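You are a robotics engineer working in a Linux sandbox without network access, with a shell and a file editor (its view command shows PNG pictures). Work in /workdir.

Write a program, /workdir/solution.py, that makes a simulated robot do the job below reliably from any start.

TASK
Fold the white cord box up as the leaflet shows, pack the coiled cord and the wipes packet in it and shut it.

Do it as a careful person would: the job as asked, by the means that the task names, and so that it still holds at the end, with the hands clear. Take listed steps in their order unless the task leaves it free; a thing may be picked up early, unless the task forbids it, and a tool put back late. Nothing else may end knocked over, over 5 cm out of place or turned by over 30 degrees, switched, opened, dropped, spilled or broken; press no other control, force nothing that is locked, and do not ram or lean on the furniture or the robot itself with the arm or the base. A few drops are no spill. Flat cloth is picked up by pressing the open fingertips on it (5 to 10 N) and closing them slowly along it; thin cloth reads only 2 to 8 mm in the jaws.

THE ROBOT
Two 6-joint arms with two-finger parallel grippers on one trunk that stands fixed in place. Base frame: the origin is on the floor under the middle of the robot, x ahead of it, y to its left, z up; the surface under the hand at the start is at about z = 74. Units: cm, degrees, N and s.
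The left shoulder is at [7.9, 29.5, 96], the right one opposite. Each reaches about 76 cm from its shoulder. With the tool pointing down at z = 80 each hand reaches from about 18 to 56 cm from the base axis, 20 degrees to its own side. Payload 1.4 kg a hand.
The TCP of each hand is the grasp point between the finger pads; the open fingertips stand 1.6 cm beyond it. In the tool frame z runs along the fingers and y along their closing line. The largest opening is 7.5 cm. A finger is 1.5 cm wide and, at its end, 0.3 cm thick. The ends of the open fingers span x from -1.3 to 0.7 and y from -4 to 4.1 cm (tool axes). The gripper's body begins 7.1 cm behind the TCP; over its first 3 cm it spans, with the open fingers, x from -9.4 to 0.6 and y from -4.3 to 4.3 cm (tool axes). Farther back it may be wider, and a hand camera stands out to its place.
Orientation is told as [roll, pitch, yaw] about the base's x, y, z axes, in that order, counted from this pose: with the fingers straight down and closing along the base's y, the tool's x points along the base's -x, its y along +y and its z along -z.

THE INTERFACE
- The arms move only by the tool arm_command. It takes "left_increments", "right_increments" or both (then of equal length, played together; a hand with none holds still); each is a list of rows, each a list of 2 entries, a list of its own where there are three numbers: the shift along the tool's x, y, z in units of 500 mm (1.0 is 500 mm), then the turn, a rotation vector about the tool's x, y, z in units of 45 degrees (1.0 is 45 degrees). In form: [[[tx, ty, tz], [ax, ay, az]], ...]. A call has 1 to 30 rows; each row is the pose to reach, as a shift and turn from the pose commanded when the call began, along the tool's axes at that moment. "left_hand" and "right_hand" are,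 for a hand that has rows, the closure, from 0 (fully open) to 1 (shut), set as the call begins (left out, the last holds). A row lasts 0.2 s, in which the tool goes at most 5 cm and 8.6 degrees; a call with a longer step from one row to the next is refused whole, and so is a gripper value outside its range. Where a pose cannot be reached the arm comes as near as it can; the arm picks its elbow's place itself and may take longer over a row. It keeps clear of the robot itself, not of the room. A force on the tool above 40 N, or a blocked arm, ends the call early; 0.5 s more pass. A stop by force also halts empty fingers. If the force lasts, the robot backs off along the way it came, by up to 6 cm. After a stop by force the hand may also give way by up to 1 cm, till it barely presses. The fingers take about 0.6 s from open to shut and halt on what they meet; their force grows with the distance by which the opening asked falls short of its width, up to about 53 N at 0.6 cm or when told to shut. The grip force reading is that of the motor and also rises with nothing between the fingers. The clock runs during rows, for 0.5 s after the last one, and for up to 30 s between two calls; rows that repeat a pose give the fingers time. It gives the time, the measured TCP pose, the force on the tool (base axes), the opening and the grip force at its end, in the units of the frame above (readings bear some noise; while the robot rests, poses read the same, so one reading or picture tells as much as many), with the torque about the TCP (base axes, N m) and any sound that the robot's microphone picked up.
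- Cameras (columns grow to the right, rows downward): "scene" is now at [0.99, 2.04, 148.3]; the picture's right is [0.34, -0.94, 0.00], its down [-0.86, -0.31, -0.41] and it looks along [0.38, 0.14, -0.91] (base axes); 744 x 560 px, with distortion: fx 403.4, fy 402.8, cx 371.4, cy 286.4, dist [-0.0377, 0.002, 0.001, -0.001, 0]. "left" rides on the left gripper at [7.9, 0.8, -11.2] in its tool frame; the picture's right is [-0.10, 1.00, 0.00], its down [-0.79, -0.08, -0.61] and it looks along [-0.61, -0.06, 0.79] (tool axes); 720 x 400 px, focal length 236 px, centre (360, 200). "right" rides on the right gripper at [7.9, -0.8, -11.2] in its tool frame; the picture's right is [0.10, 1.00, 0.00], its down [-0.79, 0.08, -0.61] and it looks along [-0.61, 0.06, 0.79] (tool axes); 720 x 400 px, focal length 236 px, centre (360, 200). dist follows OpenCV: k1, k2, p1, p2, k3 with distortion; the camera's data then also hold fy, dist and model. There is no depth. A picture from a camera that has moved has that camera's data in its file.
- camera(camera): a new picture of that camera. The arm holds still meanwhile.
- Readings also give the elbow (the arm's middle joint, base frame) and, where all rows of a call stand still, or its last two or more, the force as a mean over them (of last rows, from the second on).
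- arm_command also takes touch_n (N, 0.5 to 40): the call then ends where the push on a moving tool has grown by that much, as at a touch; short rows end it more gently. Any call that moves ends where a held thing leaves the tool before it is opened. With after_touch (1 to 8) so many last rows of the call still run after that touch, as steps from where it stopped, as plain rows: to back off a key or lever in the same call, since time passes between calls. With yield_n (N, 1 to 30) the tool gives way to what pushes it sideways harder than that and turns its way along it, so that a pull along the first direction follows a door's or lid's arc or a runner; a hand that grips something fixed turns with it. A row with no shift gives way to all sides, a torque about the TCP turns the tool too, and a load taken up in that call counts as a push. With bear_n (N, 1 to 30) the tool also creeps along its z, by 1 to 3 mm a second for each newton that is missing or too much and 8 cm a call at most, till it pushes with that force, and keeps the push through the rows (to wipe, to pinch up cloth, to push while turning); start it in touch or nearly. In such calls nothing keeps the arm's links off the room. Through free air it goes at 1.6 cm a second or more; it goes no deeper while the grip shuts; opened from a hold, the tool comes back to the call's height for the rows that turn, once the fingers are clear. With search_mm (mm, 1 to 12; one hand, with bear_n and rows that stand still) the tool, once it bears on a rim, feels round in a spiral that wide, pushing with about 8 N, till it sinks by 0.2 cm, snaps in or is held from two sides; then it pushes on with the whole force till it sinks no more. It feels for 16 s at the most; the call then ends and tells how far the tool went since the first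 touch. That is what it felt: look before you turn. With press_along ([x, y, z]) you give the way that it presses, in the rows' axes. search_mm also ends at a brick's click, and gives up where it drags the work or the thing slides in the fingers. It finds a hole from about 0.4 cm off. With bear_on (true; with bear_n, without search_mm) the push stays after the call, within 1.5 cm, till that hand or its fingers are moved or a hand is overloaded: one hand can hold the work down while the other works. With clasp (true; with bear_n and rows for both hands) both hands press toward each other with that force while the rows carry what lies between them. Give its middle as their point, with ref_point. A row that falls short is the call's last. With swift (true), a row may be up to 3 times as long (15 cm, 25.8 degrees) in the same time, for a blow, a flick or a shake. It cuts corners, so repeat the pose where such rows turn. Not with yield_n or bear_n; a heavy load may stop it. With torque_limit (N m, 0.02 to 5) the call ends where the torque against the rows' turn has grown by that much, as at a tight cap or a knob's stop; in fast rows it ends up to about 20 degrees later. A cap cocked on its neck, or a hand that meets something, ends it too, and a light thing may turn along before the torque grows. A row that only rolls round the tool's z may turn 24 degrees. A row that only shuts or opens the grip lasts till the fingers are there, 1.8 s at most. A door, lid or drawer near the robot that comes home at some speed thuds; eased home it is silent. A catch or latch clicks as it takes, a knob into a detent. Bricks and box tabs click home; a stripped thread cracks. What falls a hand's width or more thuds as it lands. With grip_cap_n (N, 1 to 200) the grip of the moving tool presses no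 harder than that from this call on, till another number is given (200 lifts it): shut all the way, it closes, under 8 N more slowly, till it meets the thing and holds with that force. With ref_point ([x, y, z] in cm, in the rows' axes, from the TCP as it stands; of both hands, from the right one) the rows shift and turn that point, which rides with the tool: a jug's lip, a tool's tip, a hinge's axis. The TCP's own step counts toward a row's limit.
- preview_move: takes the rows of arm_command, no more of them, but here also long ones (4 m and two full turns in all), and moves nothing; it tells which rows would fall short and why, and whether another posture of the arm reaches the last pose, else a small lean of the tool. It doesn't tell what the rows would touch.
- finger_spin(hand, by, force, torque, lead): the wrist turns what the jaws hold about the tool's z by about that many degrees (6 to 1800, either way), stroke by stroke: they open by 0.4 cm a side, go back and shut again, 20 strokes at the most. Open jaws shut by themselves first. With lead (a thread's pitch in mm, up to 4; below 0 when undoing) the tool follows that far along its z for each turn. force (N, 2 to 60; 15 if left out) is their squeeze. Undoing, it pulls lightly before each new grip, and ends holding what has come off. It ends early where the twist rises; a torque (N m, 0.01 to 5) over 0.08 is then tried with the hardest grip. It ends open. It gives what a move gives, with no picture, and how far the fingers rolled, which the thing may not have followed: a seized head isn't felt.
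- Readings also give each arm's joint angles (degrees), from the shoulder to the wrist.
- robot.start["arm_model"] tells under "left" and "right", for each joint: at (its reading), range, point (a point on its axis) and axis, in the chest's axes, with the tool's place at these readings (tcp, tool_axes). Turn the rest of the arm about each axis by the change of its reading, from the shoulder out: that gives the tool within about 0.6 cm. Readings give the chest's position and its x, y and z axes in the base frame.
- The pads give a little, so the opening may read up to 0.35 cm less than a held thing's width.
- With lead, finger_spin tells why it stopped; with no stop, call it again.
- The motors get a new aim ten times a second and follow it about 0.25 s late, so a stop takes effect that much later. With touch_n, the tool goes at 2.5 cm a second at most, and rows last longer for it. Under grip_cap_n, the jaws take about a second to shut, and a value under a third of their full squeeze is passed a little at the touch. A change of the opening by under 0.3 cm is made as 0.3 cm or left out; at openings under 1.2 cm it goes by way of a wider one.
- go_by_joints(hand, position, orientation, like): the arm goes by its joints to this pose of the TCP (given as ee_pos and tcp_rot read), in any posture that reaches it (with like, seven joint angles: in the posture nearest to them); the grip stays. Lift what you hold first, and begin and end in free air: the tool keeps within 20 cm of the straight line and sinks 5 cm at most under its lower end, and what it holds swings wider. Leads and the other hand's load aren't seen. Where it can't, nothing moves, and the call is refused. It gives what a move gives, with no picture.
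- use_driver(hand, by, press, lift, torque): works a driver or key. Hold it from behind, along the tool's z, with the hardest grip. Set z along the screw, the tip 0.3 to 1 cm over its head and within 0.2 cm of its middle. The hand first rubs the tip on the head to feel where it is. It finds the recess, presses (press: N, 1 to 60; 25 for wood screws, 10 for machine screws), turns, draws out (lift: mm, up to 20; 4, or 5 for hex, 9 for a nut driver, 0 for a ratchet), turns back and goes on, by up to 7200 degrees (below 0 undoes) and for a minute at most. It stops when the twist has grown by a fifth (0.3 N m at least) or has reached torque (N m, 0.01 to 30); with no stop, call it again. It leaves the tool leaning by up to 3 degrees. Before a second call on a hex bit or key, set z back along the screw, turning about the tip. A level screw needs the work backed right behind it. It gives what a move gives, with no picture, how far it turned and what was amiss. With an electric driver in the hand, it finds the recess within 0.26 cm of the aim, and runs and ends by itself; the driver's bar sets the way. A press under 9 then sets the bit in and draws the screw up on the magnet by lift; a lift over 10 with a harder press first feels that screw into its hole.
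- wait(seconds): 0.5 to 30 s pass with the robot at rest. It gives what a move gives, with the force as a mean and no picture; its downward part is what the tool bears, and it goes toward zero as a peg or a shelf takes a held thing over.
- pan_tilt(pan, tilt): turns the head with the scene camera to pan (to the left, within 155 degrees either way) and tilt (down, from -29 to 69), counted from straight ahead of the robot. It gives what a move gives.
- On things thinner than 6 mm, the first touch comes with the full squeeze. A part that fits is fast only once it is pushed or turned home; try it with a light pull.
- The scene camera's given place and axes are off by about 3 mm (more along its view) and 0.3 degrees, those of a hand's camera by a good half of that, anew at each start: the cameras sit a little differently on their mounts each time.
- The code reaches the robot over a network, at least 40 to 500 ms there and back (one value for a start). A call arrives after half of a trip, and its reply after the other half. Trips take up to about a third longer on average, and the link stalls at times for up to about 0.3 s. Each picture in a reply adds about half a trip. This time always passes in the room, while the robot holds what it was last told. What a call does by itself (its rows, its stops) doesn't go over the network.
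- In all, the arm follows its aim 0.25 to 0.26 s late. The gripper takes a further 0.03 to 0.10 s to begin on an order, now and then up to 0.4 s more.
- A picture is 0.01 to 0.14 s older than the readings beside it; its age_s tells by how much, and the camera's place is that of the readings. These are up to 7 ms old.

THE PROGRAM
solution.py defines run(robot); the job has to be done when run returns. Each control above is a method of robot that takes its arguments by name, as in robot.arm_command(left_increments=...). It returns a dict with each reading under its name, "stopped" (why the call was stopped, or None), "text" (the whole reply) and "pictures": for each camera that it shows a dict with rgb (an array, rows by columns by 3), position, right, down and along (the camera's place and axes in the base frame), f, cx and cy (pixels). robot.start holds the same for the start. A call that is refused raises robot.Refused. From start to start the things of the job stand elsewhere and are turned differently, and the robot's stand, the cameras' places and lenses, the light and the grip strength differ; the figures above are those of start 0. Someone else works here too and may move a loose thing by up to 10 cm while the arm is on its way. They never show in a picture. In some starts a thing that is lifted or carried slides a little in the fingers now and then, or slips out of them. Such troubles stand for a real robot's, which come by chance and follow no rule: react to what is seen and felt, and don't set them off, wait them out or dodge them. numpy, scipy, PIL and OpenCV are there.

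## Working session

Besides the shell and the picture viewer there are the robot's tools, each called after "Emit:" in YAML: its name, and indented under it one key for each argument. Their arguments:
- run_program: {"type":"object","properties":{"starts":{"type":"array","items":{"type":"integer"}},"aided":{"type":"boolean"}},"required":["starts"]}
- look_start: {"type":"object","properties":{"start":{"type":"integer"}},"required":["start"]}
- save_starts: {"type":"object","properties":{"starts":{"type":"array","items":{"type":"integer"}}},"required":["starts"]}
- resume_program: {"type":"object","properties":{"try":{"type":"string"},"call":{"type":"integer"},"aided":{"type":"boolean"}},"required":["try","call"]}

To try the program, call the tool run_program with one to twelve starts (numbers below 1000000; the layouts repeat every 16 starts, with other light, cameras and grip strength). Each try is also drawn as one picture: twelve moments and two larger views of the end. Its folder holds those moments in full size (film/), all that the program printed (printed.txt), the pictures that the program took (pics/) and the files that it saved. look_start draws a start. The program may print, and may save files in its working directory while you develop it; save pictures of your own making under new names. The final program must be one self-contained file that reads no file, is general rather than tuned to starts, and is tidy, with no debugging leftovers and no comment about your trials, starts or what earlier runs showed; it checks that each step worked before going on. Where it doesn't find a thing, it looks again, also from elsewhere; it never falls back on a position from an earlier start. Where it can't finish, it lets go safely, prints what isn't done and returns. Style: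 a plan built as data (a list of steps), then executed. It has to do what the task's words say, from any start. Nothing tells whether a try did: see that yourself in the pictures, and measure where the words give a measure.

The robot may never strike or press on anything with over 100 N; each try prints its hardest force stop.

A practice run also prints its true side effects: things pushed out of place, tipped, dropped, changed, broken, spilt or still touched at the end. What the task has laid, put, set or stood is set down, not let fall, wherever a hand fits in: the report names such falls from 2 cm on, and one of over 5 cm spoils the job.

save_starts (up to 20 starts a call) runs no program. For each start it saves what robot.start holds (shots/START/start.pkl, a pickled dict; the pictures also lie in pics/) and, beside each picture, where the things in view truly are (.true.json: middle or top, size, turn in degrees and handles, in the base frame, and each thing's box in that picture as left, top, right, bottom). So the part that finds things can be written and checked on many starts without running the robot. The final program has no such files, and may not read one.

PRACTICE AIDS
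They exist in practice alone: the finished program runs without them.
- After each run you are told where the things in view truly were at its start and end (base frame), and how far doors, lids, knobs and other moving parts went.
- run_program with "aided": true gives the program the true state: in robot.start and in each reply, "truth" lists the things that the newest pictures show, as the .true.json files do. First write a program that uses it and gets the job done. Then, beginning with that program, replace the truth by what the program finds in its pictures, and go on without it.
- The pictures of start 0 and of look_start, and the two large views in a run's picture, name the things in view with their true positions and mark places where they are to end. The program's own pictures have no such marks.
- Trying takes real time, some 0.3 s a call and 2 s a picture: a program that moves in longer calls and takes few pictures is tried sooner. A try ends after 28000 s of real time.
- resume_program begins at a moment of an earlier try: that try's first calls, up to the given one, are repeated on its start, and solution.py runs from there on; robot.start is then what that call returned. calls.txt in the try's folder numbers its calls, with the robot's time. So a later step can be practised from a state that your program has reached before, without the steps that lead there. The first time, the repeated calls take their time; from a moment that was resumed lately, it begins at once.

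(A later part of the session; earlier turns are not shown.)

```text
truly, at the end (base frame, cm): white cord box middle [33.8, 4.3, 74.1], turned 0.0 degrees; coiled cord middle [36.7, 4.3, 75.1], turned 154.0 degrees; white cord box inside top [33.8, 4.5, 74.3], turned 0.0 degrees; wipes packet middle [28.7, 3.6, 75.1], turned 89.0 degrees; orange patch cord middle [29.3, -41.0, 74.2]; orange plug middle [42.9, -38.6, 74.5], turned -90.0 degrees; orange plug middle [42.9, -43.4, 74.5], turned -90.0 degrees; blue patch cord middle [28.9, -50.4, 74.2]; blue plug middle [42.5, -48.0, 74.5], turned -90.0 degrees; blue plug middle [42.5, -52.8, 74.5], turned -90.0 degrees; white cord box back wall middle [33.8, 10.7, 76.5], turned to 87.4 degrees (shut 90.0, open 0.0); white cord box left back ear middle [28.0, 10.2, 76.5], turned to 89.4 degrees (shut 90.0, open 0.0); white cord box right back ear middle [39.6, 10.3, 76.5], turned to 89.4 degrees (shut 90.0, open 0.0); teal plug middle [42.9, -57.4, 74.5], turned -90.0 degrees; white cord box lid middle [33.8, 5.0, 78.7], turned to 93.8 degrees (shut 90.0, open 0.0); light source middle [56.8, -51.0, 78.6], turned -90.0 degrees
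truly, parts that move: white cord box right side turns from 90 (shut) to 0 (open) degrees: -0 at the start, -0 to 138.7 on the way, 89.4 at the end; white cord box left side turns from 90 (shut) to 0 (open) degrees: -0 at the start, -0.2 to 139 on the way, 89.8 at the end; white cord box right front ear turns from 90 (shut) to 0 (open) degrees: -0 at the start, -8.8 to 153.8 on the way, 89.6 at the end; white cord box left front ear turns from 90 (shut) to 0 (open) degrees: -0 at the start, -9.5 to 164.1 on the way, 89.6 at the end; white cord box left back ear turns from 90 (shut) to 0 (open) degrees: 0 at the start, -9.4 to 163.9 on the way, 89.4 at the end; white cord box right back ear turns from 90 (shut) to 0 (open) degrees: 0 at the start, -8.7 to 161.5 on the way, 89.4 at the end; white cord box front wall turns from 90 (shut) to 0 (open) degrees: -0 at the start, -0 to 93.1 on the way, 89.4 at the end; white cord box wall top turns from 90 (shut) to 0 (open) degrees: -0 at the start, -0 to 97.7 on the way, 82.9 at the end
Could not pack the wipes: the hand does not hold the wipes.
  at call 711 Lb91 B42 Lw90 Rw89 P53 | 33.9 4.1 74.1 y90.0 t0
Could not shut the lid: a move was cut short: left hand out of reach, approached as far as the arm can: row 1 (row 1: the arm would meet the other arm; short by 0.3 cm and 0.0 degrees).
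Could not let go: a move was cut short: right hand out of reach, approached as far as the arm can: row 2 (row 2: the arm would meet the other arm; short by 1.5 cm and 3.0 degrees).
Could not let go: a move was cut short: left hand out of reach, approached as far as the arm can: row 1 (row 1: the arm would meet the other arm; short by 1.7 cm and 1.0 degrees).
Could not let go: a move was cut short: left hand out of reach, approached as far as the arm can: row 1 (row 1: the arm would meet the other arm; short by 1.7 cm and 1.0 degrees).
Could not let go: a move was cut short: left hand out of reach, approached as far as the arm can: row 1 (row 1: the arm would meet the other arm; short by 1.8 cm and 1.0 degrees).
  at call 810 Lb89 Rb89 B38 D31 Lw89 Rw89 P51 | 33.8 4.3 74.1 y90.0 t0
The box is folded, packed and shut.
calls 925 Lb89 Rb89 B87 D94 | 33.8 4.3 74.1 y90.0 t0 C(36.7 4.3 75.1 y154 t0) W(28.7 3.6 75.1 y89 t0) [(476, 'click, click')]

start 62: the program ran to its end; ended at 1117 s after 821 calls; force stops 1, the hardest at 40 N; side effects: none; picture: runs/088_start62/film.png
truly, at the start (base frame, cm): white cord box middle [28.1, 5.0, 74.1], turned -97.0 degrees; coiled cord middle [41.5, 25.6, 74.8], turned 137.0 degrees; white cord box inside top [28.2, 5.0, 74.3], turned -97.0 degrees; wipes packet middle [34.0, -15.7, 74.8], turned -133.0 degrees; white cord box left back ear middle [37.9, 14.6, 74.1], turned to 0.0 degrees (shut 90.0, open 0.0); white cord box left side middle [29.4, 15.7, 74.1], turned to 0.0 degrees (shut 90.0, open 0.0); blue patch cord middle [28.9, -45.4, 74.2]; orange patch cord middle [29.3, -36.0, 74.2]; white cord box left lid wing middle [46.2, 12.5, 74.1], turned to 0.0 degrees (shut 90.0, open 0.0); white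 cord box left front ear middle [20.7, 16.8, 74.1], turned to -0.0 degrees (shut 90.0, open 0.0); blue plug middle [42.5, -43.0, 74.5], turned -90.0 degrees; blue plug middle [42.5, -47.8, 74.5], turned -90.0 degrees; orange plug middle [42.9, -38.4, 74.5], turned -90.0 degrees; orange plug middle [42.9, -33.6, 74.5], turned -90.0 degrees; teal plug middle [42.9, -52.4, 74.5], turned -90.0 degrees; white cord box back wall middle [36.6, 3.9, 74.1], turned to -0.0 degrees (shut 90.0, open 0.0)
truly, at the end (base frame, cm): coiled cord middle [36.8, 4.1, 75.1], turned -15.0 degrees; white cord box inside top [34.2, 4.3, 74.3], turned 0.0 degrees; orange patch cord middle [29.3, -36.0, 74.2]; blue patch cord middle [28.9, -45.4, 74.2]; orange plug middle [42.9, -33.6, 74.5], turned -90.0 degrees; orange plug middle [42.9, -38.4, 74.5], turned -90.0 degrees; blue plug middle [42.5, -43.0, 74.5], turned -90.0 degrees; blue plug middle [42.5, -47.8, 74.5], turned -90.0 degrees; teal plug middle [42.9, -52.4, 74.5], turned -90.0 degrees; white cord box back wall middle [34.2, 10.5, 76.5], turned to 87.4 degrees (shut 90.0, open 0.0); light source middle [56.8, -46.0, 78.6], turned -90.0 degrees; white cord box lid middle [34.2, 4.8, 78.7], turned to 94.3 degrees (shut 90.0, open 0.0); white cord box left lid wing middle [26.2, 4.6, 76.9], turned to 88.9 degrees (shut 90.0, open 0.0); white cord box left side middle [25.8, 4.1, 76.5], turned to 89.5 degrees (shut 90.0, open 0.0); white cord box wall top middle [34.2, -1.8, 78.9], turned to 82.3 degrees (shut 90.0, open 0.0); white cord box right lid wing middle [42.2, 4.6, 76.9], turned to 87.8 degrees (shut 90.0, open 0.0)
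truly, parts that move: white cord box left back ear turns from 90 (shut) to 0 (open) degrees: 0 at the start, -9.4 to 163.5 on the way, 89.3 at the end; white cord box left side turns from 90 (shut) to 0 (open) degrees: 0 at the start, -0.2 to 139 on the way, 89.5 at the end; white cord box left lid wing turns from 90 (shut) to 0 (open) degrees: 0 at the start, 0 to 150.5 on the way, 88.9 at the end; white cord box left front ear turns from 90 (shut) to 0 (open) degrees: -0 at the start, -9.4 to 163.8 on the way, 89.6 at the end; white cord box back wall turns from 90 (shut) to 0 (open) degrees: -0 at the start, -8.9 to 90.5 on the way, 87.4 at the end; white cord box lid turns from 90 (shut) to 0 (open) degrees: -0 at the start, -4.9 to 94.3 on the way, 94.3 at the end; white cord box lid flap turns from 90 (shut) to 0 (open) degrees: 0 at the start, -15.5 to 110.7 on the way, 85.4 at the end; white cord box front wall turns from 90 (shut) to 0 (open) degrees: -0 at the start, -0 to 92.6 on the way, 89.4 at the end
The box is folded, packed and shut.
calls 821 Ls90 T82 B87 D94 Lw89 C(36.8 4.1 75.1 y-15 t0) W(29.0 3.5 75.1 y-91 t0) [(487, 'click, click')]

start 63: the program ran to its end; ended at 1336 s after 819 calls; force stops 0; side effects: none; picture: runs/088_start63/film.png
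truly, at the start (base frame, cm): white cord box middle [33.9, 4.4, 74.1], turned -108.0 degrees; coiled cord middle [43.8, 28.3, 74.8], turned -123.0 degrees; white cord box inside top [34.0, 4.4, 74.3], turned -108.0 degrees; wipes packet middle [33.1, -24.5, 74.8], turned 44.0 degrees; white cord box right side middle [30.5, -5.8, 74.1], turned to 0.0 degrees (shut 90.0, open 0.0); white cord box left side middle [37.2, 14.7, 74.1], turned to -0.0 degrees (shut 90.0, open 0.0); white cord box left front ear middle [28.8, 17.4, 74.1], turned to -0.0 degrees (shut 90.0, open 0.0); white cord box right back ear middle [38.7, -8.5, 74.1], turned to 0.0 degrees (shut 90.0, open 0.0); white cord box right front ear middle [22.1, -3.1, 74.1], turned to -0.0 degrees (shut 90.0, open 0.0); white cord box left back ear middle [45.3, 12.0, 74.1], turned to 0.0 degrees (shut 90.0, open 0.0); white cord box back wall middle [42.1, 1.7, 74.1], turned to -0.0 degrees (shut 90.0, open 0.0); white cord box front wall middle [25.7, 7.1, 74.1], turned to -0.0 degrees (shut 90.0, open 0.0); white cord box right lid wing middle [47.0, -10.1, 74.1], turned to 0.0 degrees (shut 90.0, open 0.0); white cord box wall top middle [23.1, 7.9, 74.1], turned to -0.0 degrees (shut 90.0, open 0.0); white cord box inner wall middle [20.6, 8.7, 74.1], turned to -0.0 degrees (shut 90.0, open 0.0); white cord box lid middle [49.8, -0.8, 74.1], turned to -0.0 degrees (shut 90.0, open 0.0)
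truly, at the end (base frame, cm): coiled cord middle [36.6, 3.4, 75.1], turned 158.0 degrees; white cord box inside top [33.8, 3.6, 74.3], turned -1.0 degrees; orange patch cord middle [34.3, -41.0, 74.2]; blue patch cord middle [33.9, -50.4, 74.2]; orange plug middle [47.9, -38.6, 74.5], turned -90.0 degrees; orange plug middle [47.9, -43.4, 74.5], turned -90.0 degrees; blue plug middle [47.5, -48.0, 74.5], turned -90.0 degrees; white cord box back wall middle [33.8, 9.8, 76.5], turned to 87.4 degrees (shut 90.0, open 0.0); blue plug middle [47.5, -52.8, 74.5], turned -90.0 degrees; white cord box lid middle [33.8, 4.1, 78.7], turned to 94.1 degrees (shut 90.0, open 0.0); teal plug middle [47.9, -57.4, 74.5], turned -90.0 degrees; white cord box left lid wing middle [25.8, 3.9, 77.0], turned to 89.2 degrees (shut 90.0, open 0.0); white cord box left side middle [25.4, 3.5, 76.5], turned to 89.5 degrees (shut 90.0, open 0.0); white cord box wall top middle [33.7, -2.6, 78.9], turned to 82.6 degrees (shut 90.0, open 0.0); white cord box right lid wing middle [41.8, 3.8, 77.0], turned to 88.4 degrees (shut 90.0, open 0.0); white cord box front wall middle [33.7, -2.9, 76.5], turned to 89.4 degrees (shut 90.0, open 0.0)
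truly, parts that move: white cord box right side turns from 90 (shut) to 0 (open) degrees: 0 at the start, 0 to 139.4 on the way, 89.5 at the end; white cord box left side turns from 90 (shut) to 0 (open) degrees: -0 at the start, -0.2 to 138.5 on the way, 89.5 at the end; white cord box left front ear turns from 90 (shut) to 0 (open) degrees: -0 at the start, -8.4 to 163.4 on the way, 89.6 at the end; white cord box right back ear turns from 90 (shut) to 0 (open) degrees: 0 at the start, -10.2 to 155.9 on the way, 89.3 at the end; white cord box right front ear turns from 90 (shut) to 0 (open) degrees: -0 at the start, -10.2 to 155.4 on the way, 89.6 at the end; white cord box left back ear turns from 90 (shut) to 0 (open) degrees: 0 at the start, -8.4 to 163.3 on the way, 89.3 at the end; white cord box back wall turns from 90 (shut) to 0 (open) degrees: -0 at the start, -11.7 to 90.6 on the way, 87.4 at the end; white cord box front wall turns from 90 (shut) to 0 (open) degrees: -0 at the start, -0 to 93 on the way, 89.4 at the end
The box is folded, packed and shut.
calls 819 Ls90 F89 T83 B87 D94 Lw89 Rw88 C(36.6 3.4 75.1 y158 t0) W(28.7 3.1 75.1 y89 t0) [(487, 'click, click')]

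start 64: the program ran to its end; ended at 1164 s after 799 calls; force stops 0; side effects: none; picture: runs/088_start64/film.png
truly, at the start (base frame, cm): white cord box middle [41.3, 10.5, 74.1], turned -25.0 degrees; coiled cord middle [23.4, 23.4, 74.8], turned -85.0 degrees; white cord box inside top [41.4, 10.6, 74.3], turned -25.0 degrees; wipes packet middle [29.8, -12.3, 74.8], turned -50.0 degrees; white cord box left back ear middle [35.2, 22.8, 74.1], turned to 0.0 degrees (shut 90.0, open 0.0); white cord box inner wall middle [35.4, -2.2, 74.1], turned to 0.0 degrees (shut 90.0, open 0.0); white cord box left lid wing middle [39.7, 30.0, 74.1], turned to 0.0 degrees (shut 90.0, open 0.0); white cord box wall top middle [36.5, 0.2, 74.1], turned to -0.0 degrees (shut 90.0, open 0.0); white cord box left side middle [31.5, 15.0, 74.1], turned to -0.0 degrees (shut 90.0, open 0.0); white cord box left front ear middle [27.8, 7.0, 74.1], turned to -0.0 degrees (shut 90.0, open 0.0); white cord box front wall middle [37.7, 2.7, 74.1], turned to -0.0 degrees (shut 90.0, open 0.0); white cord box back wall middle [44.9, 18.3, 74.1], turned to -0.0 degrees (shut 90.0, open 0.0); white cord box lid middle [48.4, 25.6, 74.1], turned to -0.0 degrees (shut 90.0, open 0.0); white cord box right front ear middle [47.3, -2.1, 74.1], turned to -0.0 degrees (shut 90.0, open 0.0); white cord box lid flap middle [51.6, 32.6, 74.1], turned to 0.0 degrees (shut 90.0, open 0.0); white cord box right side middle [51.1, 5.9, 74.1], turned to -0.0 degrees (shut 90.0, open 0.0)
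truly, at the end (base frame, cm): coiled cord middle [37.6, 3.2, 75.1], turned 153.0 degrees; white cord box inside top [34.5, 3.4, 74.3], turned 0.0 degrees; orange patch cord middle [29.3, -41.0, 74.2]; orange plug middle [42.9, -38.6, 74.5], turned -90.0 degrees; orange plug middle [42.9, -43.4, 74.5], turned -90.0 degrees; blue patch cord middle [28.9, -50.4, 74.2]; blue plug middle [42.5, -48.0, 74.5], turned -90.0 degrees; blue plug middle [42.5, -52.8, 74.5], turned -90.0 degrees; white cord box back wall middle [34.5, 9.6, 76.5], turned to 87.4 degrees (shut 90.0, open 0.0); teal plug middle [42.9, -57.4, 74.5], turned -90.0 degrees; light source middle [56.8, -51.0, 78.6], turned -90.0 degrees; white cord box lid middle [34.5, 3.9, 78.7], turned to 94.1 degrees (shut 90.0, open 0.0); white cord box left lid wing middle [26.5, 3.7, 77.0], turned to 89.1 degrees (shut 90.0, open 0.0); white cord box wall top middle [34.4, -2.8, 78.9], turned to 82.3 degrees (shut 90.0, open 0.0); white cord box left side middle [26.0, 3.2, 76.5], turned to 89.5 degrees (shut 90.0, open 0.0); white cord box front wall middle [34.4, -3.1, 76.5], turned to 89.4 degrees (shut 90.0, open 0.0)
truly, parts that move: white cord box left back ear turns from 90 (shut) to 0 (open) degrees: 0 at the start, -6.9 to 163.2 on the way, 89.3 at the end; white cord box inner wall turns from 90 (shut) to 0 (open) degrees: 0 at the start, 0 to 110.2 on the way, 96.8 at the end; white cord box left lid wing turns from 90 (shut) to 0 (open) degrees: 0 at the start, 0 to 152.2 on the way, 89.1 at the end; white cord box wall top turns from 90 (shut) to 0 (open) degrees: -0 at the start, -0 to 97.4 on the way, 82.3 at the end; white cord box left side turns from 90 (shut) to 0 (open) degrees: -0 at the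 start, -0.2 to 137.9 on the way, 89.5 at the end; white cord box left front ear turns from 90 (shut) to 0 (open) degrees: -0 at the start, -6.9 to 161 on the way, 89.6 at the end; white cord box front wall turns from 90 (shut) to 0 (open) degrees: -0 at the start, -0 to 93 on the way, 89.4 at the end; white cord box back wall turns from 90 (shut) to 0 (open) degrees: -0 at the start, -9.5 to 90.6 on the way, 87.4 at the end
The box is folded, packed and shut.
calls 799 Ls90 T82 B87 D94 Lw89 C(37.6 3.2 75.1 y153 t0) W(29.5 2.8 75.1 y88 t0) [(483, 'click, click')]

start 65: the program ran to its end; ended at 1261 s after 859 calls; force stops 1, the hardest at 40 N; side effects: none; picture: runs/088_start65/film.png
truly, at the start (base frame, cm): white cord box middle [40.3, -8.0, 74.1], turned -82.0 degrees; coiled cord middle [55.3, 22.2, 74.8], turned 104.0 degrees; white cord box inside top [40.4, -7.9, 74.3], turned -82.0 degrees; wipes packet middle [39.9, -31.7, 74.8], turned -30.0 degrees; white cord box left front ear middle [30.0, 1.5, 74.1], turned to -0.0 degrees (shut 90.0, open 0.0); white cord box left side middle [38.7, 2.7, 74.1], turned to 0.0 degrees (shut 90.0, open 0.0); white cord box right front ear middle [33.0, -19.8, 74.1], turned to -0.0 degrees (shut 90.0, open 0.0); white cord box left back ear middle [47.2, 3.9, 74.1], turned to 0.0 degrees (shut 90.0, open 0.0); white cord box right side middle [41.8, -18.6, 74.1], turned to -0.0 degrees (shut 90.0, open 0.0); white cord box front wall middle [31.7, -9.2, 74.1], turned to -0.0 degrees (shut 90.0, open 0.0); white cord box wall top middle [29.0, -9.5, 74.1], turned to -0.0 degrees (shut 90.0, open 0.0); white cord box inner wall middle [26.4, -9.9, 74.1], turned to -0.0 degrees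 (shut 90.0, open 0.0); white cord box back wall middle [48.8, -6.7, 74.1], turned to -0.0 degrees (shut 90.0, open 0.0); white cord box right back ear middle [50.2, -17.4, 74.1], turned to 0.0 degrees (shut 90.0, open 0.0); white cord box left lid wing middle [55.7, 4.0, 74.1], turned to 0.0 degrees (shut 90.0, open 0.0); orange patch cord middle [39.3, -46.0, 74.2]
truly, at the end (base frame, cm): coiled cord middle [36.5, 3.3, 75.1], turned -17.0 degrees; white cord box inside top [33.4, 3.4, 74.3], turned 0.0 degrees; orange patch cord middle [39.3, -46.0, 74.2]; blue patch cord middle [38.9, -55.4, 74.2]; white cord box back wall middle [33.4, 9.6, 76.5], turned to 87.4 degrees (shut 90.0, open 0.0); orange plug middle [52.9, -43.6, 74.5], turned -90.0 degrees; orange plug middle [52.9, -48.4, 74.5], turned -90.0 degrees; white cord box lid middle [33.4, 3.9, 78.6], turned to 94.8 degrees (shut 90.0, open 0.0); white cord box left lid wing middle [25.4, 3.8, 76.9], turned to 88.9 degrees (shut 90.0, open 0.0); blue plug middle [52.5, -53.0, 74.5], turned -90.0 degrees; white cord box left side middle [25.0, 3.3, 76.5], turned to 89.6 degrees (shut 90.0, open 0.0); white cord box wall top middle [33.3, -2.8, 78.9], turned to 83.4 degrees (shut 90.0, open 0.0); white cord box right lid wing middle [41.4, 3.6, 76.9], turned to 88.8 degrees (shut 90.0, open 0.0); white cord box front wall middle [33.3, -3.1, 76.5], turned to 89.4 degrees (shut 90.0, open 0.0); white cord box right side middle [41.8, 3.1, 76.5], turned to 89.6 degrees (shut 90.0, open 0.0); blue plug middle [52.5, -57.8, 74.5], turned -90.0 degrees
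truly, parts that move: white cord box left front ear turns from 90 (shut) to 0 (open) degrees: -0 at the start, -8.4 to 162.2 on the way, 89.6 at the end; white cord box left side turns from 90 (shut) to 0 (open) degrees: 0 at the start, -0.2 to 138.6 on the way, 89.6 at the end; white cord box right front ear turns from 90 (shut) to 0 (open) degrees: -0 at the start, -10.7 to 155.9 on the way, 89.6 at the end; white cord box left back ear turns from 90 (shut) to 0 (open) degrees: 0 at the start, -8.4 to 164.1 on the way, 89.3 at the end; white cord box right side turns from 90 (shut) to 0 (open) degrees: -0 at the start, -0 to 139.6 on the way, 89.6 at the end; white cord box front wall turns from 90 (shut) to 0 (open) degrees: -0 at the start, -0 to 93.6 on the way, 89.4 at the end; white cord box wall top turns from 90 (shut) to 0 (open) degrees: -0 at the start, -0 to 97.6 on the way, 83.4 at the end; white cord box inner wall turns from 90 (shut) to 0 (open) degrees: -0 at the start, -0 to 109.2 on the way, 95.6 at the end
Could not fold in the left front ear: a move was cut short: stopped in row 3 (left hand): the force on the tool passed its limit at 40 N (the readings are from after the stop); the commanded pose is now the measured one.
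  at call 327 Lf5 | 34.2 -1.4 74.2 y90.0 t0
The box is folded, packed and shut.
calls 859 Ls90 Rs90 F89 T83 B87 D95 Lw89 Rw89 C(36.5 3.3 75.1 y-17 t0) W(28.3 2.6 75.1 y88 t0) [(525, 'click, click')]

start 66: the program ran to its end; ended at 1369 s after 866 calls; force stops 0; side effects: none; picture: runs/088_start66/film.png
truly, at the start (base frame, cm): white cord box middle [28.9, -1.9, 74.1], turned -56.0 degrees; coiled cord middle [34.3, 25.5, 74.8], turned -40.0 degrees; white cord box inside top [29.0, -1.8, 74.3], turned -56.0 degrees; wipes packet middle [48.9, -13.5, 74.8], turned -96.0 degrees; blue patch cord middle [28.9, -50.4, 74.2]; blue plug middle [42.5, -52.8, 74.5], turned -90.0 degrees; blue plug middle [42.5, -48.0, 74.5], turned -90.0 degrees; orange patch cord middle [29.3, -41.0, 74.2]; teal plug middle [42.9, -57.4, 74.5], turned -90.0 degrees; orange plug middle [42.9, -43.4, 74.5], turned -90.0 degrees; orange plug middle [42.9, -38.6, 74.5], turned -90.0 degrees; white cord box left back ear middle [30.1, 11.8, 74.1], turned to 0.0 degrees (shut 90.0, open 0.0); white cord box left lid wing middle [37.7, 15.6, 74.1], turned to 0.0 degrees (shut 90.0, open 0.0); light source middle [56.8, -51.0, 78.6], turned -90.0 degrees; white cord box left side middle [22.9, 7.1, 74.1], turned to 0.0 degrees (shut 90.0, open 0.0); green plug middle [42.5, -71.6, 74.5], turned -90.0 degrees
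truly, at the end (base frame, cm): coiled cord middle [35.9, 4.4, 75.1], turned 162.0 degrees; white cord box inside top [33.3, 4.2, 74.3], turned 0.0 degrees; orange patch cord middle [29.3, -41.0, 74.2]; orange plug middle [42.9, -38.6, 74.5], turned -90.0 degrees; orange plug middle [42.9, -43.4, 74.5], turned -90.0 degrees; blue patch cord middle [28.9, -50.4, 74.2]; blue plug middle [42.5, -48.0, 74.5], turned -90.0 degrees; blue plug middle [42.5, -52.8, 74.5], turned -90.0 degrees; white cord box back wall middle [33.3, 10.3, 76.5], turned to 87.4 degrees (shut 90.0, open 0.0); teal plug middle [42.9, -57.4, 74.5], turned -90.0 degrees; white cord box lid middle [33.3, 4.7, 78.6], turned to 94.6 degrees (shut 90.0, open 0.0); light source middle [56.8, -51.0, 78.6], turned -90.0 degrees; white cord box left lid wing middle [25.3, 4.5, 76.9], turned to 88.9 degrees (shut 90.0, open 0.0); white cord box wall top middle [33.3, -2.0, 78.9], turned to 83.2 degrees (shut 90.0, open 0.0); white cord box left side middle [24.9, 4.0, 76.5], turned to 89.6 degrees (shut 90.0, open 0.0); white cord box right lid wing middle [41.3, 4.5, 76.9], turned to 88.3 degrees (shut 90.0, open 0.0)
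truly, parts that move: white cord box left back ear turns from 90 (shut) to 0 (open) degrees: 0 at the start, -10.3 to 164.9 on the way, 89.4 at the end; white cord box left lid wing turns from 90 (shut) to 0 (open) degrees: 0 at the start, 0 to 151.3 on the way, 88.9 at the end; white cord box left side turns from 90 (shut) to 0 (open) degrees: 0 at the start, -0.2 to 139.5 on the way, 89.6 at the end; white cord box right front ear turns from 90 (shut) to 0 (open) degrees: -0 at the start, -10.6 to 152.1 on the way, 89.6 at the end; white cord box right side turns from 90 (shut) to 0 (open) degrees: -0 at the start, -0 to 139.6 on the way, 89.6 at the end; white cord box back wall turns from 90 (shut) to 0 (open) degrees: -0 at the start, -8.7 to 90.6 on the way, 87.4 at the end; white cord box lid turns from 90 (shut) to 0 (open) degrees: -0 at the start, -4.2 to 94.7 on the way, 94.6 at the end; white cord box right back ear turns from 90 (shut) to 0 (open) degrees: 0 at the start, -10.6 to 161.5 on the way, 89.4 at the end
The box is folded, packed and shut.
calls 866 Ls90 T83 B87 D95 Lw89 C(35.9 4.4 75.1 y162 t0) W(28.2 3.3 75.1 y-91 t0) [(488, 'click, click')]

start 67: the program ran to its end; ended at 1293 s after 827 calls; force stops 0; side effects: none; picture: runs/088_start67/film.png
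truly, at the start (base frame, cm): white cord box middle [38.4, 0.5, 74.1], turned -83.0 degrees; coiled cord middle [37.5, 36.1, 74.8], turned -126.0 degrees; white cord box inside top [38.6, 0.5, 74.3], turned -83.0 degrees; wipes packet middle [40.2, -20.7, 74.8], turned -157.0 degrees; blue patch cord middle [33.9, -45.4, 74.2]; orange patch cord middle [34.3, -36.0, 74.2]; white cord box left front ear middle [28.3, 10.0, 74.1], turned to -0.0 degrees (shut 90.0, open 0.0); white cord box left side middle [37.0, 11.1, 74.1], turned to -0.0 degrees (shut 90.0, open 0.0); white cord box front wall middle [29.9, -0.7, 74.1], turned to -0.0 degrees (shut 90.0, open 0.0); blue plug middle [47.5, -43.0, 74.5], turned -90.0 degrees; white cord box wall top middle [27.2, -1.0, 74.1], turned to -0.0 degrees (shut 90.0, open 0.0); blue plug middle [47.5, -47.8, 74.5], turned -90.0 degrees; white cord box left back ear middle [45.5, 12.2, 74.1], turned to 0.0 degrees (shut 90.0, open 0.0); white cord box inner wall middle [24.6, -1.4, 74.1], turned to 0.0 degrees (shut 90.0, open 0.0); orange plug middle [47.9, -38.4, 74.5], turned -90.0 degrees; teal plug middle [47.9, -52.4, 74.5], turned -90.0 degrees
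truly, at the end (base frame, cm): coiled cord middle [36.4, 3.6, 75.1], turned 158.0 degrees; white cord box inside top [33.7, 3.9, 74.3], turned 0.0 degrees; orange patch cord middle [34.3, -36.0, 74.2]; blue patch cord middle [33.9, -45.4, 74.2]; orange plug middle [47.9, -33.6, 74.5], turned -90.0 degrees; orange plug middle [47.9, -38.4, 74.5], turned -90.0 degrees; blue plug middle [47.5, -43.0, 74.5], turned -90.0 degrees; blue plug middle [47.5, -47.8, 74.5], turned -90.0 degrees; white cord box back wall middle [33.6, 10.1, 76.5], turned to 87.4 degrees (shut 90.0, open 0.0); teal plug middle [47.9, -52.4, 74.5], turned -90.0 degrees; white cord box right back ear middle [39.4, 9.7, 76.5], turned to 89.6 degrees (shut 90.0, open 0.0); white cord box lid middle [33.7, 4.4, 78.7], turned to 94.3 degrees (shut 90.0, open 0.0); white cord box left lid wing middle [25.7, 4.1, 76.9], turned to 88.9 degrees (shut 90.0, open 0.0); white cord box left side middle [25.2, 3.6, 76.5], turned to 89.5 degrees (shut 90.0, open 0.0); white cord box wall top middle [33.7, -2.3, 78.9], turned to 81.8 degrees (shut 90.0, open 0.0); light source middle [61.8, -46.0, 78.6], turned -90.0 degrees
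truly, parts that move: white cord box left front ear turns from 90 (shut) to 0 (open) degrees: -0 at the start, -10.2 to 161.1 on the way, 89.6 at the end; white cord box left side turns from 90 (shut) to 0 (open) degrees: -0 at the start, -0.2 to 139.4 on the way, 89.5 at the end; white cord box front wall turns from 90 (shut) to 0 (open) degrees: -0 at the start, -0 to 93.1 on the way, 89.4 at the end; white cord box wall top turns from 90 (shut) to 0 (open) degrees: -0 at the start, -0 to 97.9 on the way, 81.8 at the end; white cord box left back ear turns from 90 (shut) to 0 (open) degrees: 0 at the start, -10.2 to 163.5 on the way, 89.3 at the end; white cord box inner wall turns from 90 (shut) to 0 (open) degrees: 0 at the start, 0 to 107.6 on the way, 97.2 at the end; white cord box right front ear turns from 90 (shut) to 0 (open) degrees: -0 at the start, -10.8 to 156.1 on the way, 89.6 at the end; white cord box right side turns from 90 (shut) to 0 (open) degrees: -0 at the start, -0 to 139.7 on the way, 89.5 at the end
The box is folded, packed and shut.
calls 827 Ls90 Rb90 T82 B87 D94 Lw89 C(36.4 3.6 75.1 y158 t0) W(28.6 3.4 75.1 y-90 t0) [(501, 'click, click')]
```

```bash
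cd /workdir && cat src/g_fold.py
```

```text
# ---------------------------------------------------------------- folding

SIDE_UPRIGHT = 86                           # degrees, of a side while it is pinched
CREASING = 12                               # seconds for which a fold is held, so that it takes a set
ROLLED = {"left side": 89, "right side": 89, "front wall": 89, "wall top": 82, "inner wall": 97}
ROLL = ("front wall", "wall top", "inner wall")
LID = ("back wall", "lid", "lid flap")
FLOOR_HOLD = (-1.5, 0.2, lean(-32), 20)     # of the left hand, between the back ears and the wall that is rolled
TUCKED, SHUT = 171, 177                     # degrees that the back wall and the lid make together


class Folder(Hands):
    """The leaflet's steps. Card springs back, so each fold is taken well past its final angle."""

    def fold_side(self, side):
        name, other = side + " side", OTHER[side]
        self.guesses = [{name: 0}, {name: 40}, {name: 80}]
        if self.angles.get(name, 0) < 25:
            self.hold(other, *((4.0, 7.9, lean(), 13, 3) if other + " side" in self.angles else (4.5, 12.8, lean(-10), 14)))
            self.pry_side(side)
            self.hold_at_once(other, 0, 2, lean(-20), 20)
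        else:
            self.hold(other, 0, 2, lean(-20), 20)
            self.go(side, ((0, 16, 8), lean(-30)), ((0, 15, 1.2), lean(-55)), grips={side: 0})

        def at(angle, force):
            v, w = polar(3.3, angle) + polar(0.45, angle - 90)
            return (0, 8.42 + v, max(0.15 + w, 0.3)), lean(-55 + angle / 15), (0, *polar(force, angle + 90))
        self.go(side, *[at(angle, 5) for angle in steps(15, 145, 10)], step=0.6)
        self.rig.wait(CREASING)
        self.go(side, *[at(angle, 0) for angle in steps(135, 55, 10)], step=0.8)
        self.confirm(name, 66, 96)

    def pry_side(self, side):
        """Lift the side's cut edge by friction, and turn a fingertip in under it."""
        u, v, push, slant = 4.0, 13.1, (0, -8, 0), turn((0, 0, 1), -20)

        def corner(tip, rotation, push=NO_PUSH):
            return tip, rotation, push, FAR_CORNER
        self.go(side, corner((u, v + 1.5, 7), slant @ DOWN), corner((u, v + 1, 2), slant @ DOWN), grips={side: 0})
        self.rig.settle(side)
        self.go(side, corner((u, v + 0.6, 0), slant @ DOWN, (0, 0, -2)), corner((u, v, 0), slant @ DOWN, (0, -8, -2)),
                corner((u, v, 2), slant @ DOWN, push), step=0.4)
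        self.go(side, *[corner((u, v, 2), rotation, push) for rotation in (
            slant @ lean(0, -30), slant @ lean(-36, -30), lean(-36, -30), lean(-50, -30))], swing=3)
        self.go(side, corner((u - 2, v - 0.5, 1.8), lean(-56, -25), (0, -6, 0)),
                corner((u - 5, v - 1.5, 1.3), lean(-60, -10), (0, -4, 0)),
                ((0, v - 2.3, 1.0), lean(-60), (0, -3, 0)), ((1, v - 2.3, 1.0), lean(-60)), step=0.4, swing=3)

    def fold_ear(self, wall, end):
        name, ahead, outward = "%s %s ear" % (wall, end), 1 if end == "back" else -1, SIGN[wall]
        side, flipped = wall if end == "back" else "right", name == "right front ear"

        def at(angle, hand_angle=0):
            """The tool pose that pinches the ear from above. Flipped, the fingers' sloping edges face its hinge."""
            hand_angle = max(angle, hand_angle)
            axes, panel = (self.box @ panel_poses({wall + " side": SIDE_UPRIGHT, name: a})[name] for a in (hand_angle, angle))
            radial, upward = ahead * axes[:3, 0], outward * axes[:3, 1]
            tilt = 5 if flipped else np.interp(hand_angle, (100, 160), (0, 15))
            rotation = np.c_[-radial, np.cross(upward, radial), -upward] @ turn((0, 1, 0), tilt) @ turn((0, 0, 1), 180 * flipped)
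            return finger_pose(apply(panel, (ahead * 10.1, outward * (10.7 if flipped else 10.1), CARD / 2)), rotation)
        now = self.measure(name) if name in self.angles else 0
        self.hold(OTHER[side], *((16, 6.5, lean(-25)) if end == "back" else (0, 15, lean(-20))), 16)
        first = self.first_reachable(side, now + np.arange(0, 60, 3), lambda a: (up(6) @ at(now, a), at(now, a), at(a)))
        self.follow(side, [self.within_reach(side, up(6) @ at(60)), up(6) @ at(now, first)], grips={side: 5}, step=4, swing=8)
        self.follow(side, [at(now, first)])
        self.rig.settle(side)
        self.follow(side, [at(first)], grips={side: 0}, step=0.4, rest=3, grip_cap_n=200)
        self.rig.grip(side, 0)
        self.angles[name] = now
        self.check_pinch(side, name)
        self.follow(side, [at(angle) for angle in steps(first, 120, 8)])
        last = self.first_reachable(side, range(165, 120, -3), lambda a: [at(a)])
        self.follow(side, [at(angle) for angle in steps(120, last, 8)], rest=10)
        self.check_pinch(side, name)
        self.follow(side, [at(angle) for angle in steps(last, 93 if end == "back" else 84, 8)])
        self.rig.grip(side, 2.5)
        self.angles[name] = 91
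        self.confirm(name, 78, 102)

    def side_grip(self, u, flipped=False):
        """The tool's pose, in the box frame, that pinches the standing right side."""
        panel = panel_poses({"right side": SIDE_UPRIGHT})["right side"]
        along, upward = panel[:3, 0], -panel[:3, 1]
        rotation = np.c_[-along, np.cross(upward, along), -upward] @ turn((0, 0, 1), 180 * flipped) @ turn((0, 1, 0), -15)
        return finger_pose(apply(panel, (u, -10.4, CARD / 2)), rotation)

    def front_grip(self, height=2.0):
        """The same for the rolled front wall."""
        return finger_pose((-5.95, 0, height), lean(0, 0, -90))

    def reach_under_front(self):
        """Tip the tray by its far side, so that a fingertip can slip under the flat front wall."""
        self.go("right", ((2, 19, 8), lean(-30)), ((2, 19, 2.5), lean(-52)), grips={"right": 0})
        grip = self.side_grip(2.0, flipped=True)
        self.take_wall("left", grip, 3.5, 200)
        tilts = [self.box @ hinge_pose(np.array([0, 8.42, 0]), (1, 0, 0), -angle) @ grip for angle in steps(0, 16, 4)]
        self.follow("left", [self.within_reach("left", tilt) for tilt in tilts])
        self.go("right", ((2, 17, 1.0), lean(-52)), ((2, 14, 1.0), lean(-52)), step=1.0)
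        self.follow("left", [self.within_reach("left", tilt) for tilt in tilts[:0:-1]])
        self.rig.grip("left", 3)

    def press_wall(self, limit, *states):
        for state in states:
            self.rig.press_to("right", *self.rolling(*state), limit=limit, within=0.3)

    def rolling(self, *angles):
        """The pose with the leading fingertip on the inner wall, and an opening at which the other clears the front wall."""
        u, _, w = apply(panel_poses(dict(zip(ROLL, angles)))["inner wall"], (-15.1, 0, -0.1))
        opening = 6.75 + u if angles[2] > 20 else 5.8
        return self.spot("right", (0, -u, w - 0.3 * min(1, angles[2] / 12)), lean(-3), NO_PUSH, (0, -opening / 2 - 0.1, 0)).pose, opening

    def raise_front_wall(self):
        side = "right"

        def rising(angle):
            y, w = polar(8.6, angle) + polar(0.4, angle - 90)
            return (0, 6.27 + y, 0.15 + w), lean(np.interp(angle, (15, 60, 85), (-50, -32, -5))), (0, *polar(2, angle + 90))
        self.reach_under_front()
        self.hold_at_once("left", *FLOOR_HOLD)
        expect(self.measure("front wall") > 3, "the fingertip is not under the front wall")
        self.go(side, *[rising(angle) for angle in steps(15, 83, 8)], step=0.8)
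        self.rig.move({side: [Spot(self.rolling(82, 5, 5)[0], self.rig.arms[side].push)]}, {side: 5.8}, step=0.8)
        self.press_wall(10, (92, 15, 10), (93, 30, 12))

    def roll_over_ears(self):
        side = "right"
        self.press_wall(10, (94, 44, 12), (94, 58, 12))
        # The wall pushes the ears in and wedges between them. Drawing it out frees them, and creases its top.
        for _ in range(3):
            self.press_wall(10, (86, 72, 12), (76, 84, 12), (66, 94, 12), (56, 104, 12))
            self.rig.wait(CREASING)
            self.follow(side, [self.rolling(*state)[0] for state in ((58, 85, 8), (62, 58, 3), (72, 56, 3), (80, 56, 3))], step=0.6)
            self.press_wall(18, (83, 66, 8), (83, 80, 12), (84, 92, 14))
            if self.press_inner_wall_down():
                return
        raise Failure("the inner wall does not go down")

    def press_inner_wall_down(self):
        self.press_wall(18, (86, 92, 26), (87, 92, 40), (88, 92, 54), (88, 92, 66))
        self.rig.wait(2)
        self.curled = self.rig.tip_error("right")[2] < 0.8
        return self.curled

    def right_curled_wall(self):
        """The wall has sprung back with its inner part curled: stand it up with the trailing fingertip."""
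        def trailing(y, w, roll, opening):
            return self.spot("right", (0, y, w), lean(roll), NO_PUSH, (0, opening / 2, 0)).pose, opening
        self.follow("right", [trailing(11.5, 10, -20, 7.5)[0], trailing(10.8, 2.4, -20, 7.5)[0]], grips={"right": 7.5})
        for state in ((8.6, 3, -28, 7.5), (6.2, 3.7, -36, 7.5), (6.3, 3.7, -36, 6.6), (6.3, 3.7, -36, 5.7), (6.3, 3.7, -36, 4.9),
                      (6.5, 3.7, -20, 4.3), (6.8, 3.5, -3, 4.1)):
            self.rig.press_to("right", *trailing(*state), limit=12, within=0.3)
        expect(self.press_inner_wall_down(), "the inner wall does not go down")

    def roll_front_wall(self):
        """Ends with the right hand's fingers astride the rolled wall."""
        side = "right"
        if self.curled:
            self.hold("left", *FLOOR_HOLD)
            self.right_curled_wall()
        else:
            if self.angles.get("front wall", 0) < 25:
                self.raise_front_wall()
            else:
                self.hold("left", *FLOOR_HOLD)
                self.go(side, ((0, 17, 12), lean(-3)), ((0, 17, 7.3), lean(-3)), grips={side: 5.8})
            self.roll_over_ears()
        self.ease(side)
        self.rig.move({"left": [Spot(self.rig.target["left"], (0, 0, -9))]})
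        self.follow("left", [self.within_reach("left", self.rig.target["left"] @ back(8))])
        self.aside("left")
        for opening in (2.1, 1.4):
            self.rig.press_to(side, self.spot(side, (0, 6.45 - opening / 2, 1.7), lean()).pose, opening, limit=6, within=0.3)

    def click_tabs(self):
        """Stroke down the rolled wall in a light pinch, which draws its tabs over their slots and into them."""
        side, high, low = "right", self.box @ self.front_grip(2.0), self.box @ self.front_grip(1.1)
        for _ in range(8):
            self.follow(side, [high])
            if self.rig.grip(side, 0, grip_cap_n=10) > 1:
                self.rig.grip(side, 0, grip_cap_n=200)
            with self.rig.pressing(side):
                self.rig.move({side: [Spot(high, (0, 0, -8)), Spot(low, (0, 0, -18))]}, {side: 0}, step=0.3, rest=2, grip_cap_n=10)
            self.ease(side)
            self.rig.grip(side, 2, grip_cap_n=200)
            if self.rig.clicks >= 2:
                break
        self.rig.grip(side, 4)
        expect(self.rig.clicks >= 2, "the tabs have not clicked")

    def close_front(self):
        self.guesses = [dict(zip(ROLL, angles)) for angles in ((0, 0, 0), (10, 5, 4), (50, 0, 0), (56, 30, 2), (56, 58, 2 + 33 * self.curled))] + [ROLLED]
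        if self.rig.clicks < 2:
            if self.angles.get("front wall", 0) < 83:
                self.roll_front_wall()
            else:
                self.take_wall("right", self.front_grip(), 4, 10)
            self.click_tabs()
        self.locked = {**ROLLED, "left front ear": 90, "right front ear": 90}
        self.angles.update(self.locked)
        self.aside()

    def push_ear_in(self, wall):
        """A back ear that stands out over the back wall's crease would jam the wall."""
        side, x, rotation = "left", -4 * SIGN[wall], lean(-20, 0, 40)
        self.hold("right", -1.5, -0.8, lean(-28), 20)
        self.go(side, ((x, 9, 8), rotation), ((x, 9, 2), rotation), grips={side: 0})
        self.go(side, ((x, 3.3, 2), rotation), step=0.6, rest=5)
        self.go(side, ((x, 8, 2), rotation), step=0.6)
        self.angles[wall + " back ear"] = 88
        self.aside()
        self.locate()

    def raise_lid(self):
        side, grip = "left", self.front_grip()
        self.guesses = [{"back wall": angle, "lid": 0} for angle in (0, 20, 32, 44)] + [{"back wall": 5, "lid": 4}]
        for wall in HANDS * 2:
            if self.angles[wall + " back ear"] < 83 and self.angles.get("back wall", 0) < 10:
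                self.push_ear_in(wall)
        self.go(side, ((0, 30, 8), lean(-30)), ((0, 29, 2.5), lean(-50)), grips={side: 0})
        if self.angles.get("back wall", 0) < 10:
            self.take_wall("right", grip, 4, 20)
            tilts = [self.box @ hinge_pose(np.array([-6.4, 0, 0]), (0, 1, 0), -angle) @ grip for angle in steps(0, 10, 3)]
            self.follow("right", tilts)
            self.go(side, ((0, 27, 1.0), lean(-50)), ((0, 24, 1.0), lean(-50)), step=1.0)
            self.follow("right", tilts[:0:-1])
            self.rig.grip("right", 3.5, grip_cap_n=200)
        self.hold_at_once("right", -1.5, -1, lean(-20), 20)

        def rising(angle, force):
            y, w = polar(17.6, angle) + polar(0.4, angle - 90)
            return (0, 6.23 + y, 0.15 + w), lean(np.interp(angle, (10, 60, 95), (-50, -45, -35))), (0, *polar(force, angle + 90))
        self.go(side, *[rising(angle, 1.5) for angle in steps(8, 97, 5)], step=1.2)
        self.rig.wait(CREASING)
        self.go(side, *[rising(angle, 0) for angle in steps(92, 38, 5)], step=1.2)
        self.go(side, ((0, 26, 12), lean(-45)))
        self.confirm("back wall", 33, 60)
        self.locked.update({"left back ear": 90, "right back ear": 90})

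    def fold_wing(self, wall):
        side, name, outward = "left", wall + " lid wing", SIGN[wall]
        now = self.measure(name) if name in self.angles else 0
        self.hold("right", -1.5, -0.8, lean(-28), 20)
        rest, lid = self.angles["back wall"], self.angles.get("lid", 0)

        def at(angle, back_wall=65, hand_angle=0):
            """The tool pose that pinches the wing from the lid's free edge."""
            hand_angle = max(angle, hand_angle)
            axes, panel = (self.box @ panel_poses({"back wall": back_wall, "lid": lid, name: a})[name] for a in (hand_angle, angle))
            radial, upward = outward * axes[:3, 1], axes[:3, 0]
            rotation = np.c_[-radial, np.cross(upward, radial), -upward] @ turn((0, 1, 0), np.interp(hand_angle, (100, 160), (0, 12)))
            return finger_pose(apply(panel, (18.6, outward * 10.4, CARD / 2)), rotation)
        first = self.first_reachable(side, now + np.arange(0, 60, 3),
                                     lambda a: (at(now, rest, a) @ back(7), at(now, rest, a), at(a, rest)))
        self.follow(side, [at(now, rest, 70) @ back(9), at(now, rest, first) @ back(7)], grips={side: 6.5})
        for distance in (4, 2, 0):
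            self.follow(side, [at(now, rest, first) @ back(distance)], step=1)
            self.rig.settle(side, within=0.3)
        self.follow(side, [at(first, rest)], grips={side: 0}, step=0.4, rest=3, grip_cap_n=200)
        self.rig.grip(side, 0)
        self.angles[name] = now
        self.check_pinch(side, name)
        self.follow(side, [at(angle, np.interp(angle, (first, max(first, 90)), (rest, 65))) for angle in steps(first, 120, 8)])
        last = self.first_reachable(side, range(156, 120, -3), lambda a: [at(a)])
        self.follow(side, [at(angle) for angle in steps(120, last, 8)])
        self.rig.wait(CREASING)
        self.check_pinch(side, name)
        self.follow(side, [at(angle, np.interp(angle, (90, last), (rest, 65))) for angle in steps(last, 90, 8)])
        self.rig.grip(side, 3)
        self.withdraw(side, 8)
        self.angles[name] = 88
        self.confirm(name, 82, 104)

    def fold_flap(self):
        """The flap is creased only lightly: its spring against the front wall is what keeps the lid shut."""
        side, name = "left", "lid flap"
        self.hold("right", -1.5, -0.8, lean(-28), 20)
        rest, now = self.angles["back wall"], self.angles.get(name, 0)

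        def at(angle, back_wall):
            panel = self.box @ panel_poses({"back wall": back_wall, name: angle})[name]
            upward, across = panel[:3, 0], panel[:3, 1]
            return finger_pose(apply(panel, (23.9, 0, CARD / 2)), np.c_[across, np.cross(across, upward), -upward])
        self.follow(side, [self.within_reach(side, at(30, rest) @ back(8)), at(now, rest) @ back(5), at(now, rest)], grips={side: 5})
        self.rig.settle(side)
        self.rig.grip(side, 0, grip_cap_n=200)
        self.check_pinch(side, name)
        self.angles[name] = 30
        lowered = self.first_reachable(side, range(26, 8, -2), lambda back_wall: [at(102, back_wall + 2)])
        self.follow(side, [at(40, 40), at(80, 32), at(102, lowered)], step=1, swing=4, rest=5)
        self.check_pinch(side, name)
        self.follow(side, [at(80, 32), at(58, rest)], step=1, swing=4)
        self.rig.grip(side, 3)
        self.withdraw(side, 5)
        self.angles[name] = 55
        self.confirm("back wall", 30, 60)

    def tuck_flap(self):
        """Bring the lid down between the open fingers, which bend the flap in behind the front wall."""
        side = "left"
        self.approach({"right": [self.grip_at("right", (-3.5, 7, 9), lean(-58))]}, 0)
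        self.go("right", ((-3.5, 5.85, 6), lean(-58)))
        self.rig.settle("right", within=0.15)
        self.go("right", ((-3.5, 5.85, 5.1), lean(-58)), ((-3.5, 5.85, 5.1), lean(-58), (0, 0, -8)), step=0.4)
        self.rig.holder = "right"
        rest = np.array([self.angles.get(name, 0) for name in LID])

        def at(angles, on_flap=3.1, on_lid=2.9, gap=-0.35):
            """The pose and the opening that put a fingertip this far from the flap's crease on either side of it."""
            poses = panel_poses(dict(zip(LID, np.maximum(angles, rest))))
            leading = apply(poses["lid flap"], (22.5 + on_flap, 0, -gap))
            across = apply(poses["lid"], (22.5 - on_lid, 0, 0)) - leading
            roll, opening = max(-50, np.degrees(np.arctan2(across[2], across[0]))), np.linalg.norm(across)
            return self.spot(side, (0, leading[0], leading[2]), lean(roll), NO_PUSH, (0, -opening / 2, 0)).pose, opening

        def lowering(angle, roll, opening):
            """The trailing fingertip on the lid, and the leading one over the front wall."""
            u, _, w = apply(panel_poses({"back wall": 87, "lid": angle})["lid"], (17.3, 0, 0))
            return self.spot(side, (0, u, w), lean(roll), NO_PUSH, (0, opening / 2, 0)).pose, opening
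        self.follow(side, [at(rest, 1.6, gap=gap)[0] for gap in (2.2, 1)], grips={side: 4.2})
        self.rig.settle(side, within=0.3)
        self.follow(side, [at((angle, 0, 0), 1.6)[0] for angle in steps(rest[0], 76, 8)], step=0.8)
        for state in (((88, 7, 58), 1.6), ((90, 16, 62), 1.7), ((90, 18, 70),), ((90, 20, 86),), ((90, 26, 100),), ((90, 36, 104),),
                      ((90, 48, 106), 3.1, 3.2), ((89, 56, 110), 3.1, 3.5), ((88, 64, 112), 3.1, 4.1),
                      ((87, 70, 112), 3.1, 4.7), ((87, 76, 110), 3.1, 5.4), ((87, 80, 104), 2.1, 5.6)):
            self.rig.press_to(side, *at(*state), limit=10, within=0.25)
        for state in ((84, 2, 6.2), (89, -5, 6.6)):
            self.rig.press_to(side, *lowering(*state), limit=12, within=0.25)
        self.withdraw("right", 8)
        self.aside("right")
        self.aside()
        self.locate()
        expect(self.angles["back wall"] + self.angles["lid"] > TUCKED, "the flap has not gone in")

    def shut_lid(self):
        side = "left"
        self.guesses = [dict(zip(LID, angles)) for angles in ((88, 93, 86), (87, 87, 90), (85, 76, 90), *product((45, 55), (0, 20, 45), (60,)))]
        if self.angles["back wall"] + self.angles.get("lid", 0) < TUCKED:
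            self.tuck_flap()
        self.go(side, ((0, -2.5, 9), lean(-10)), grips={side: 0})
        self.rig.settle(side)
        for height in (6.5, 5.6, 4.8):
            self.rig.press_to(side, self.spot(side, (0, -2.8, height), lean(-10)).pose, 0, limit=12, within=0.15)
        self.rig.wait(CREASING)
        self.aside()
        self.rig.wait(3)
        self.locate()
        expect(self.angles["back wall"] + self.angles["lid"] > SHUT, "the lid stands open")
```

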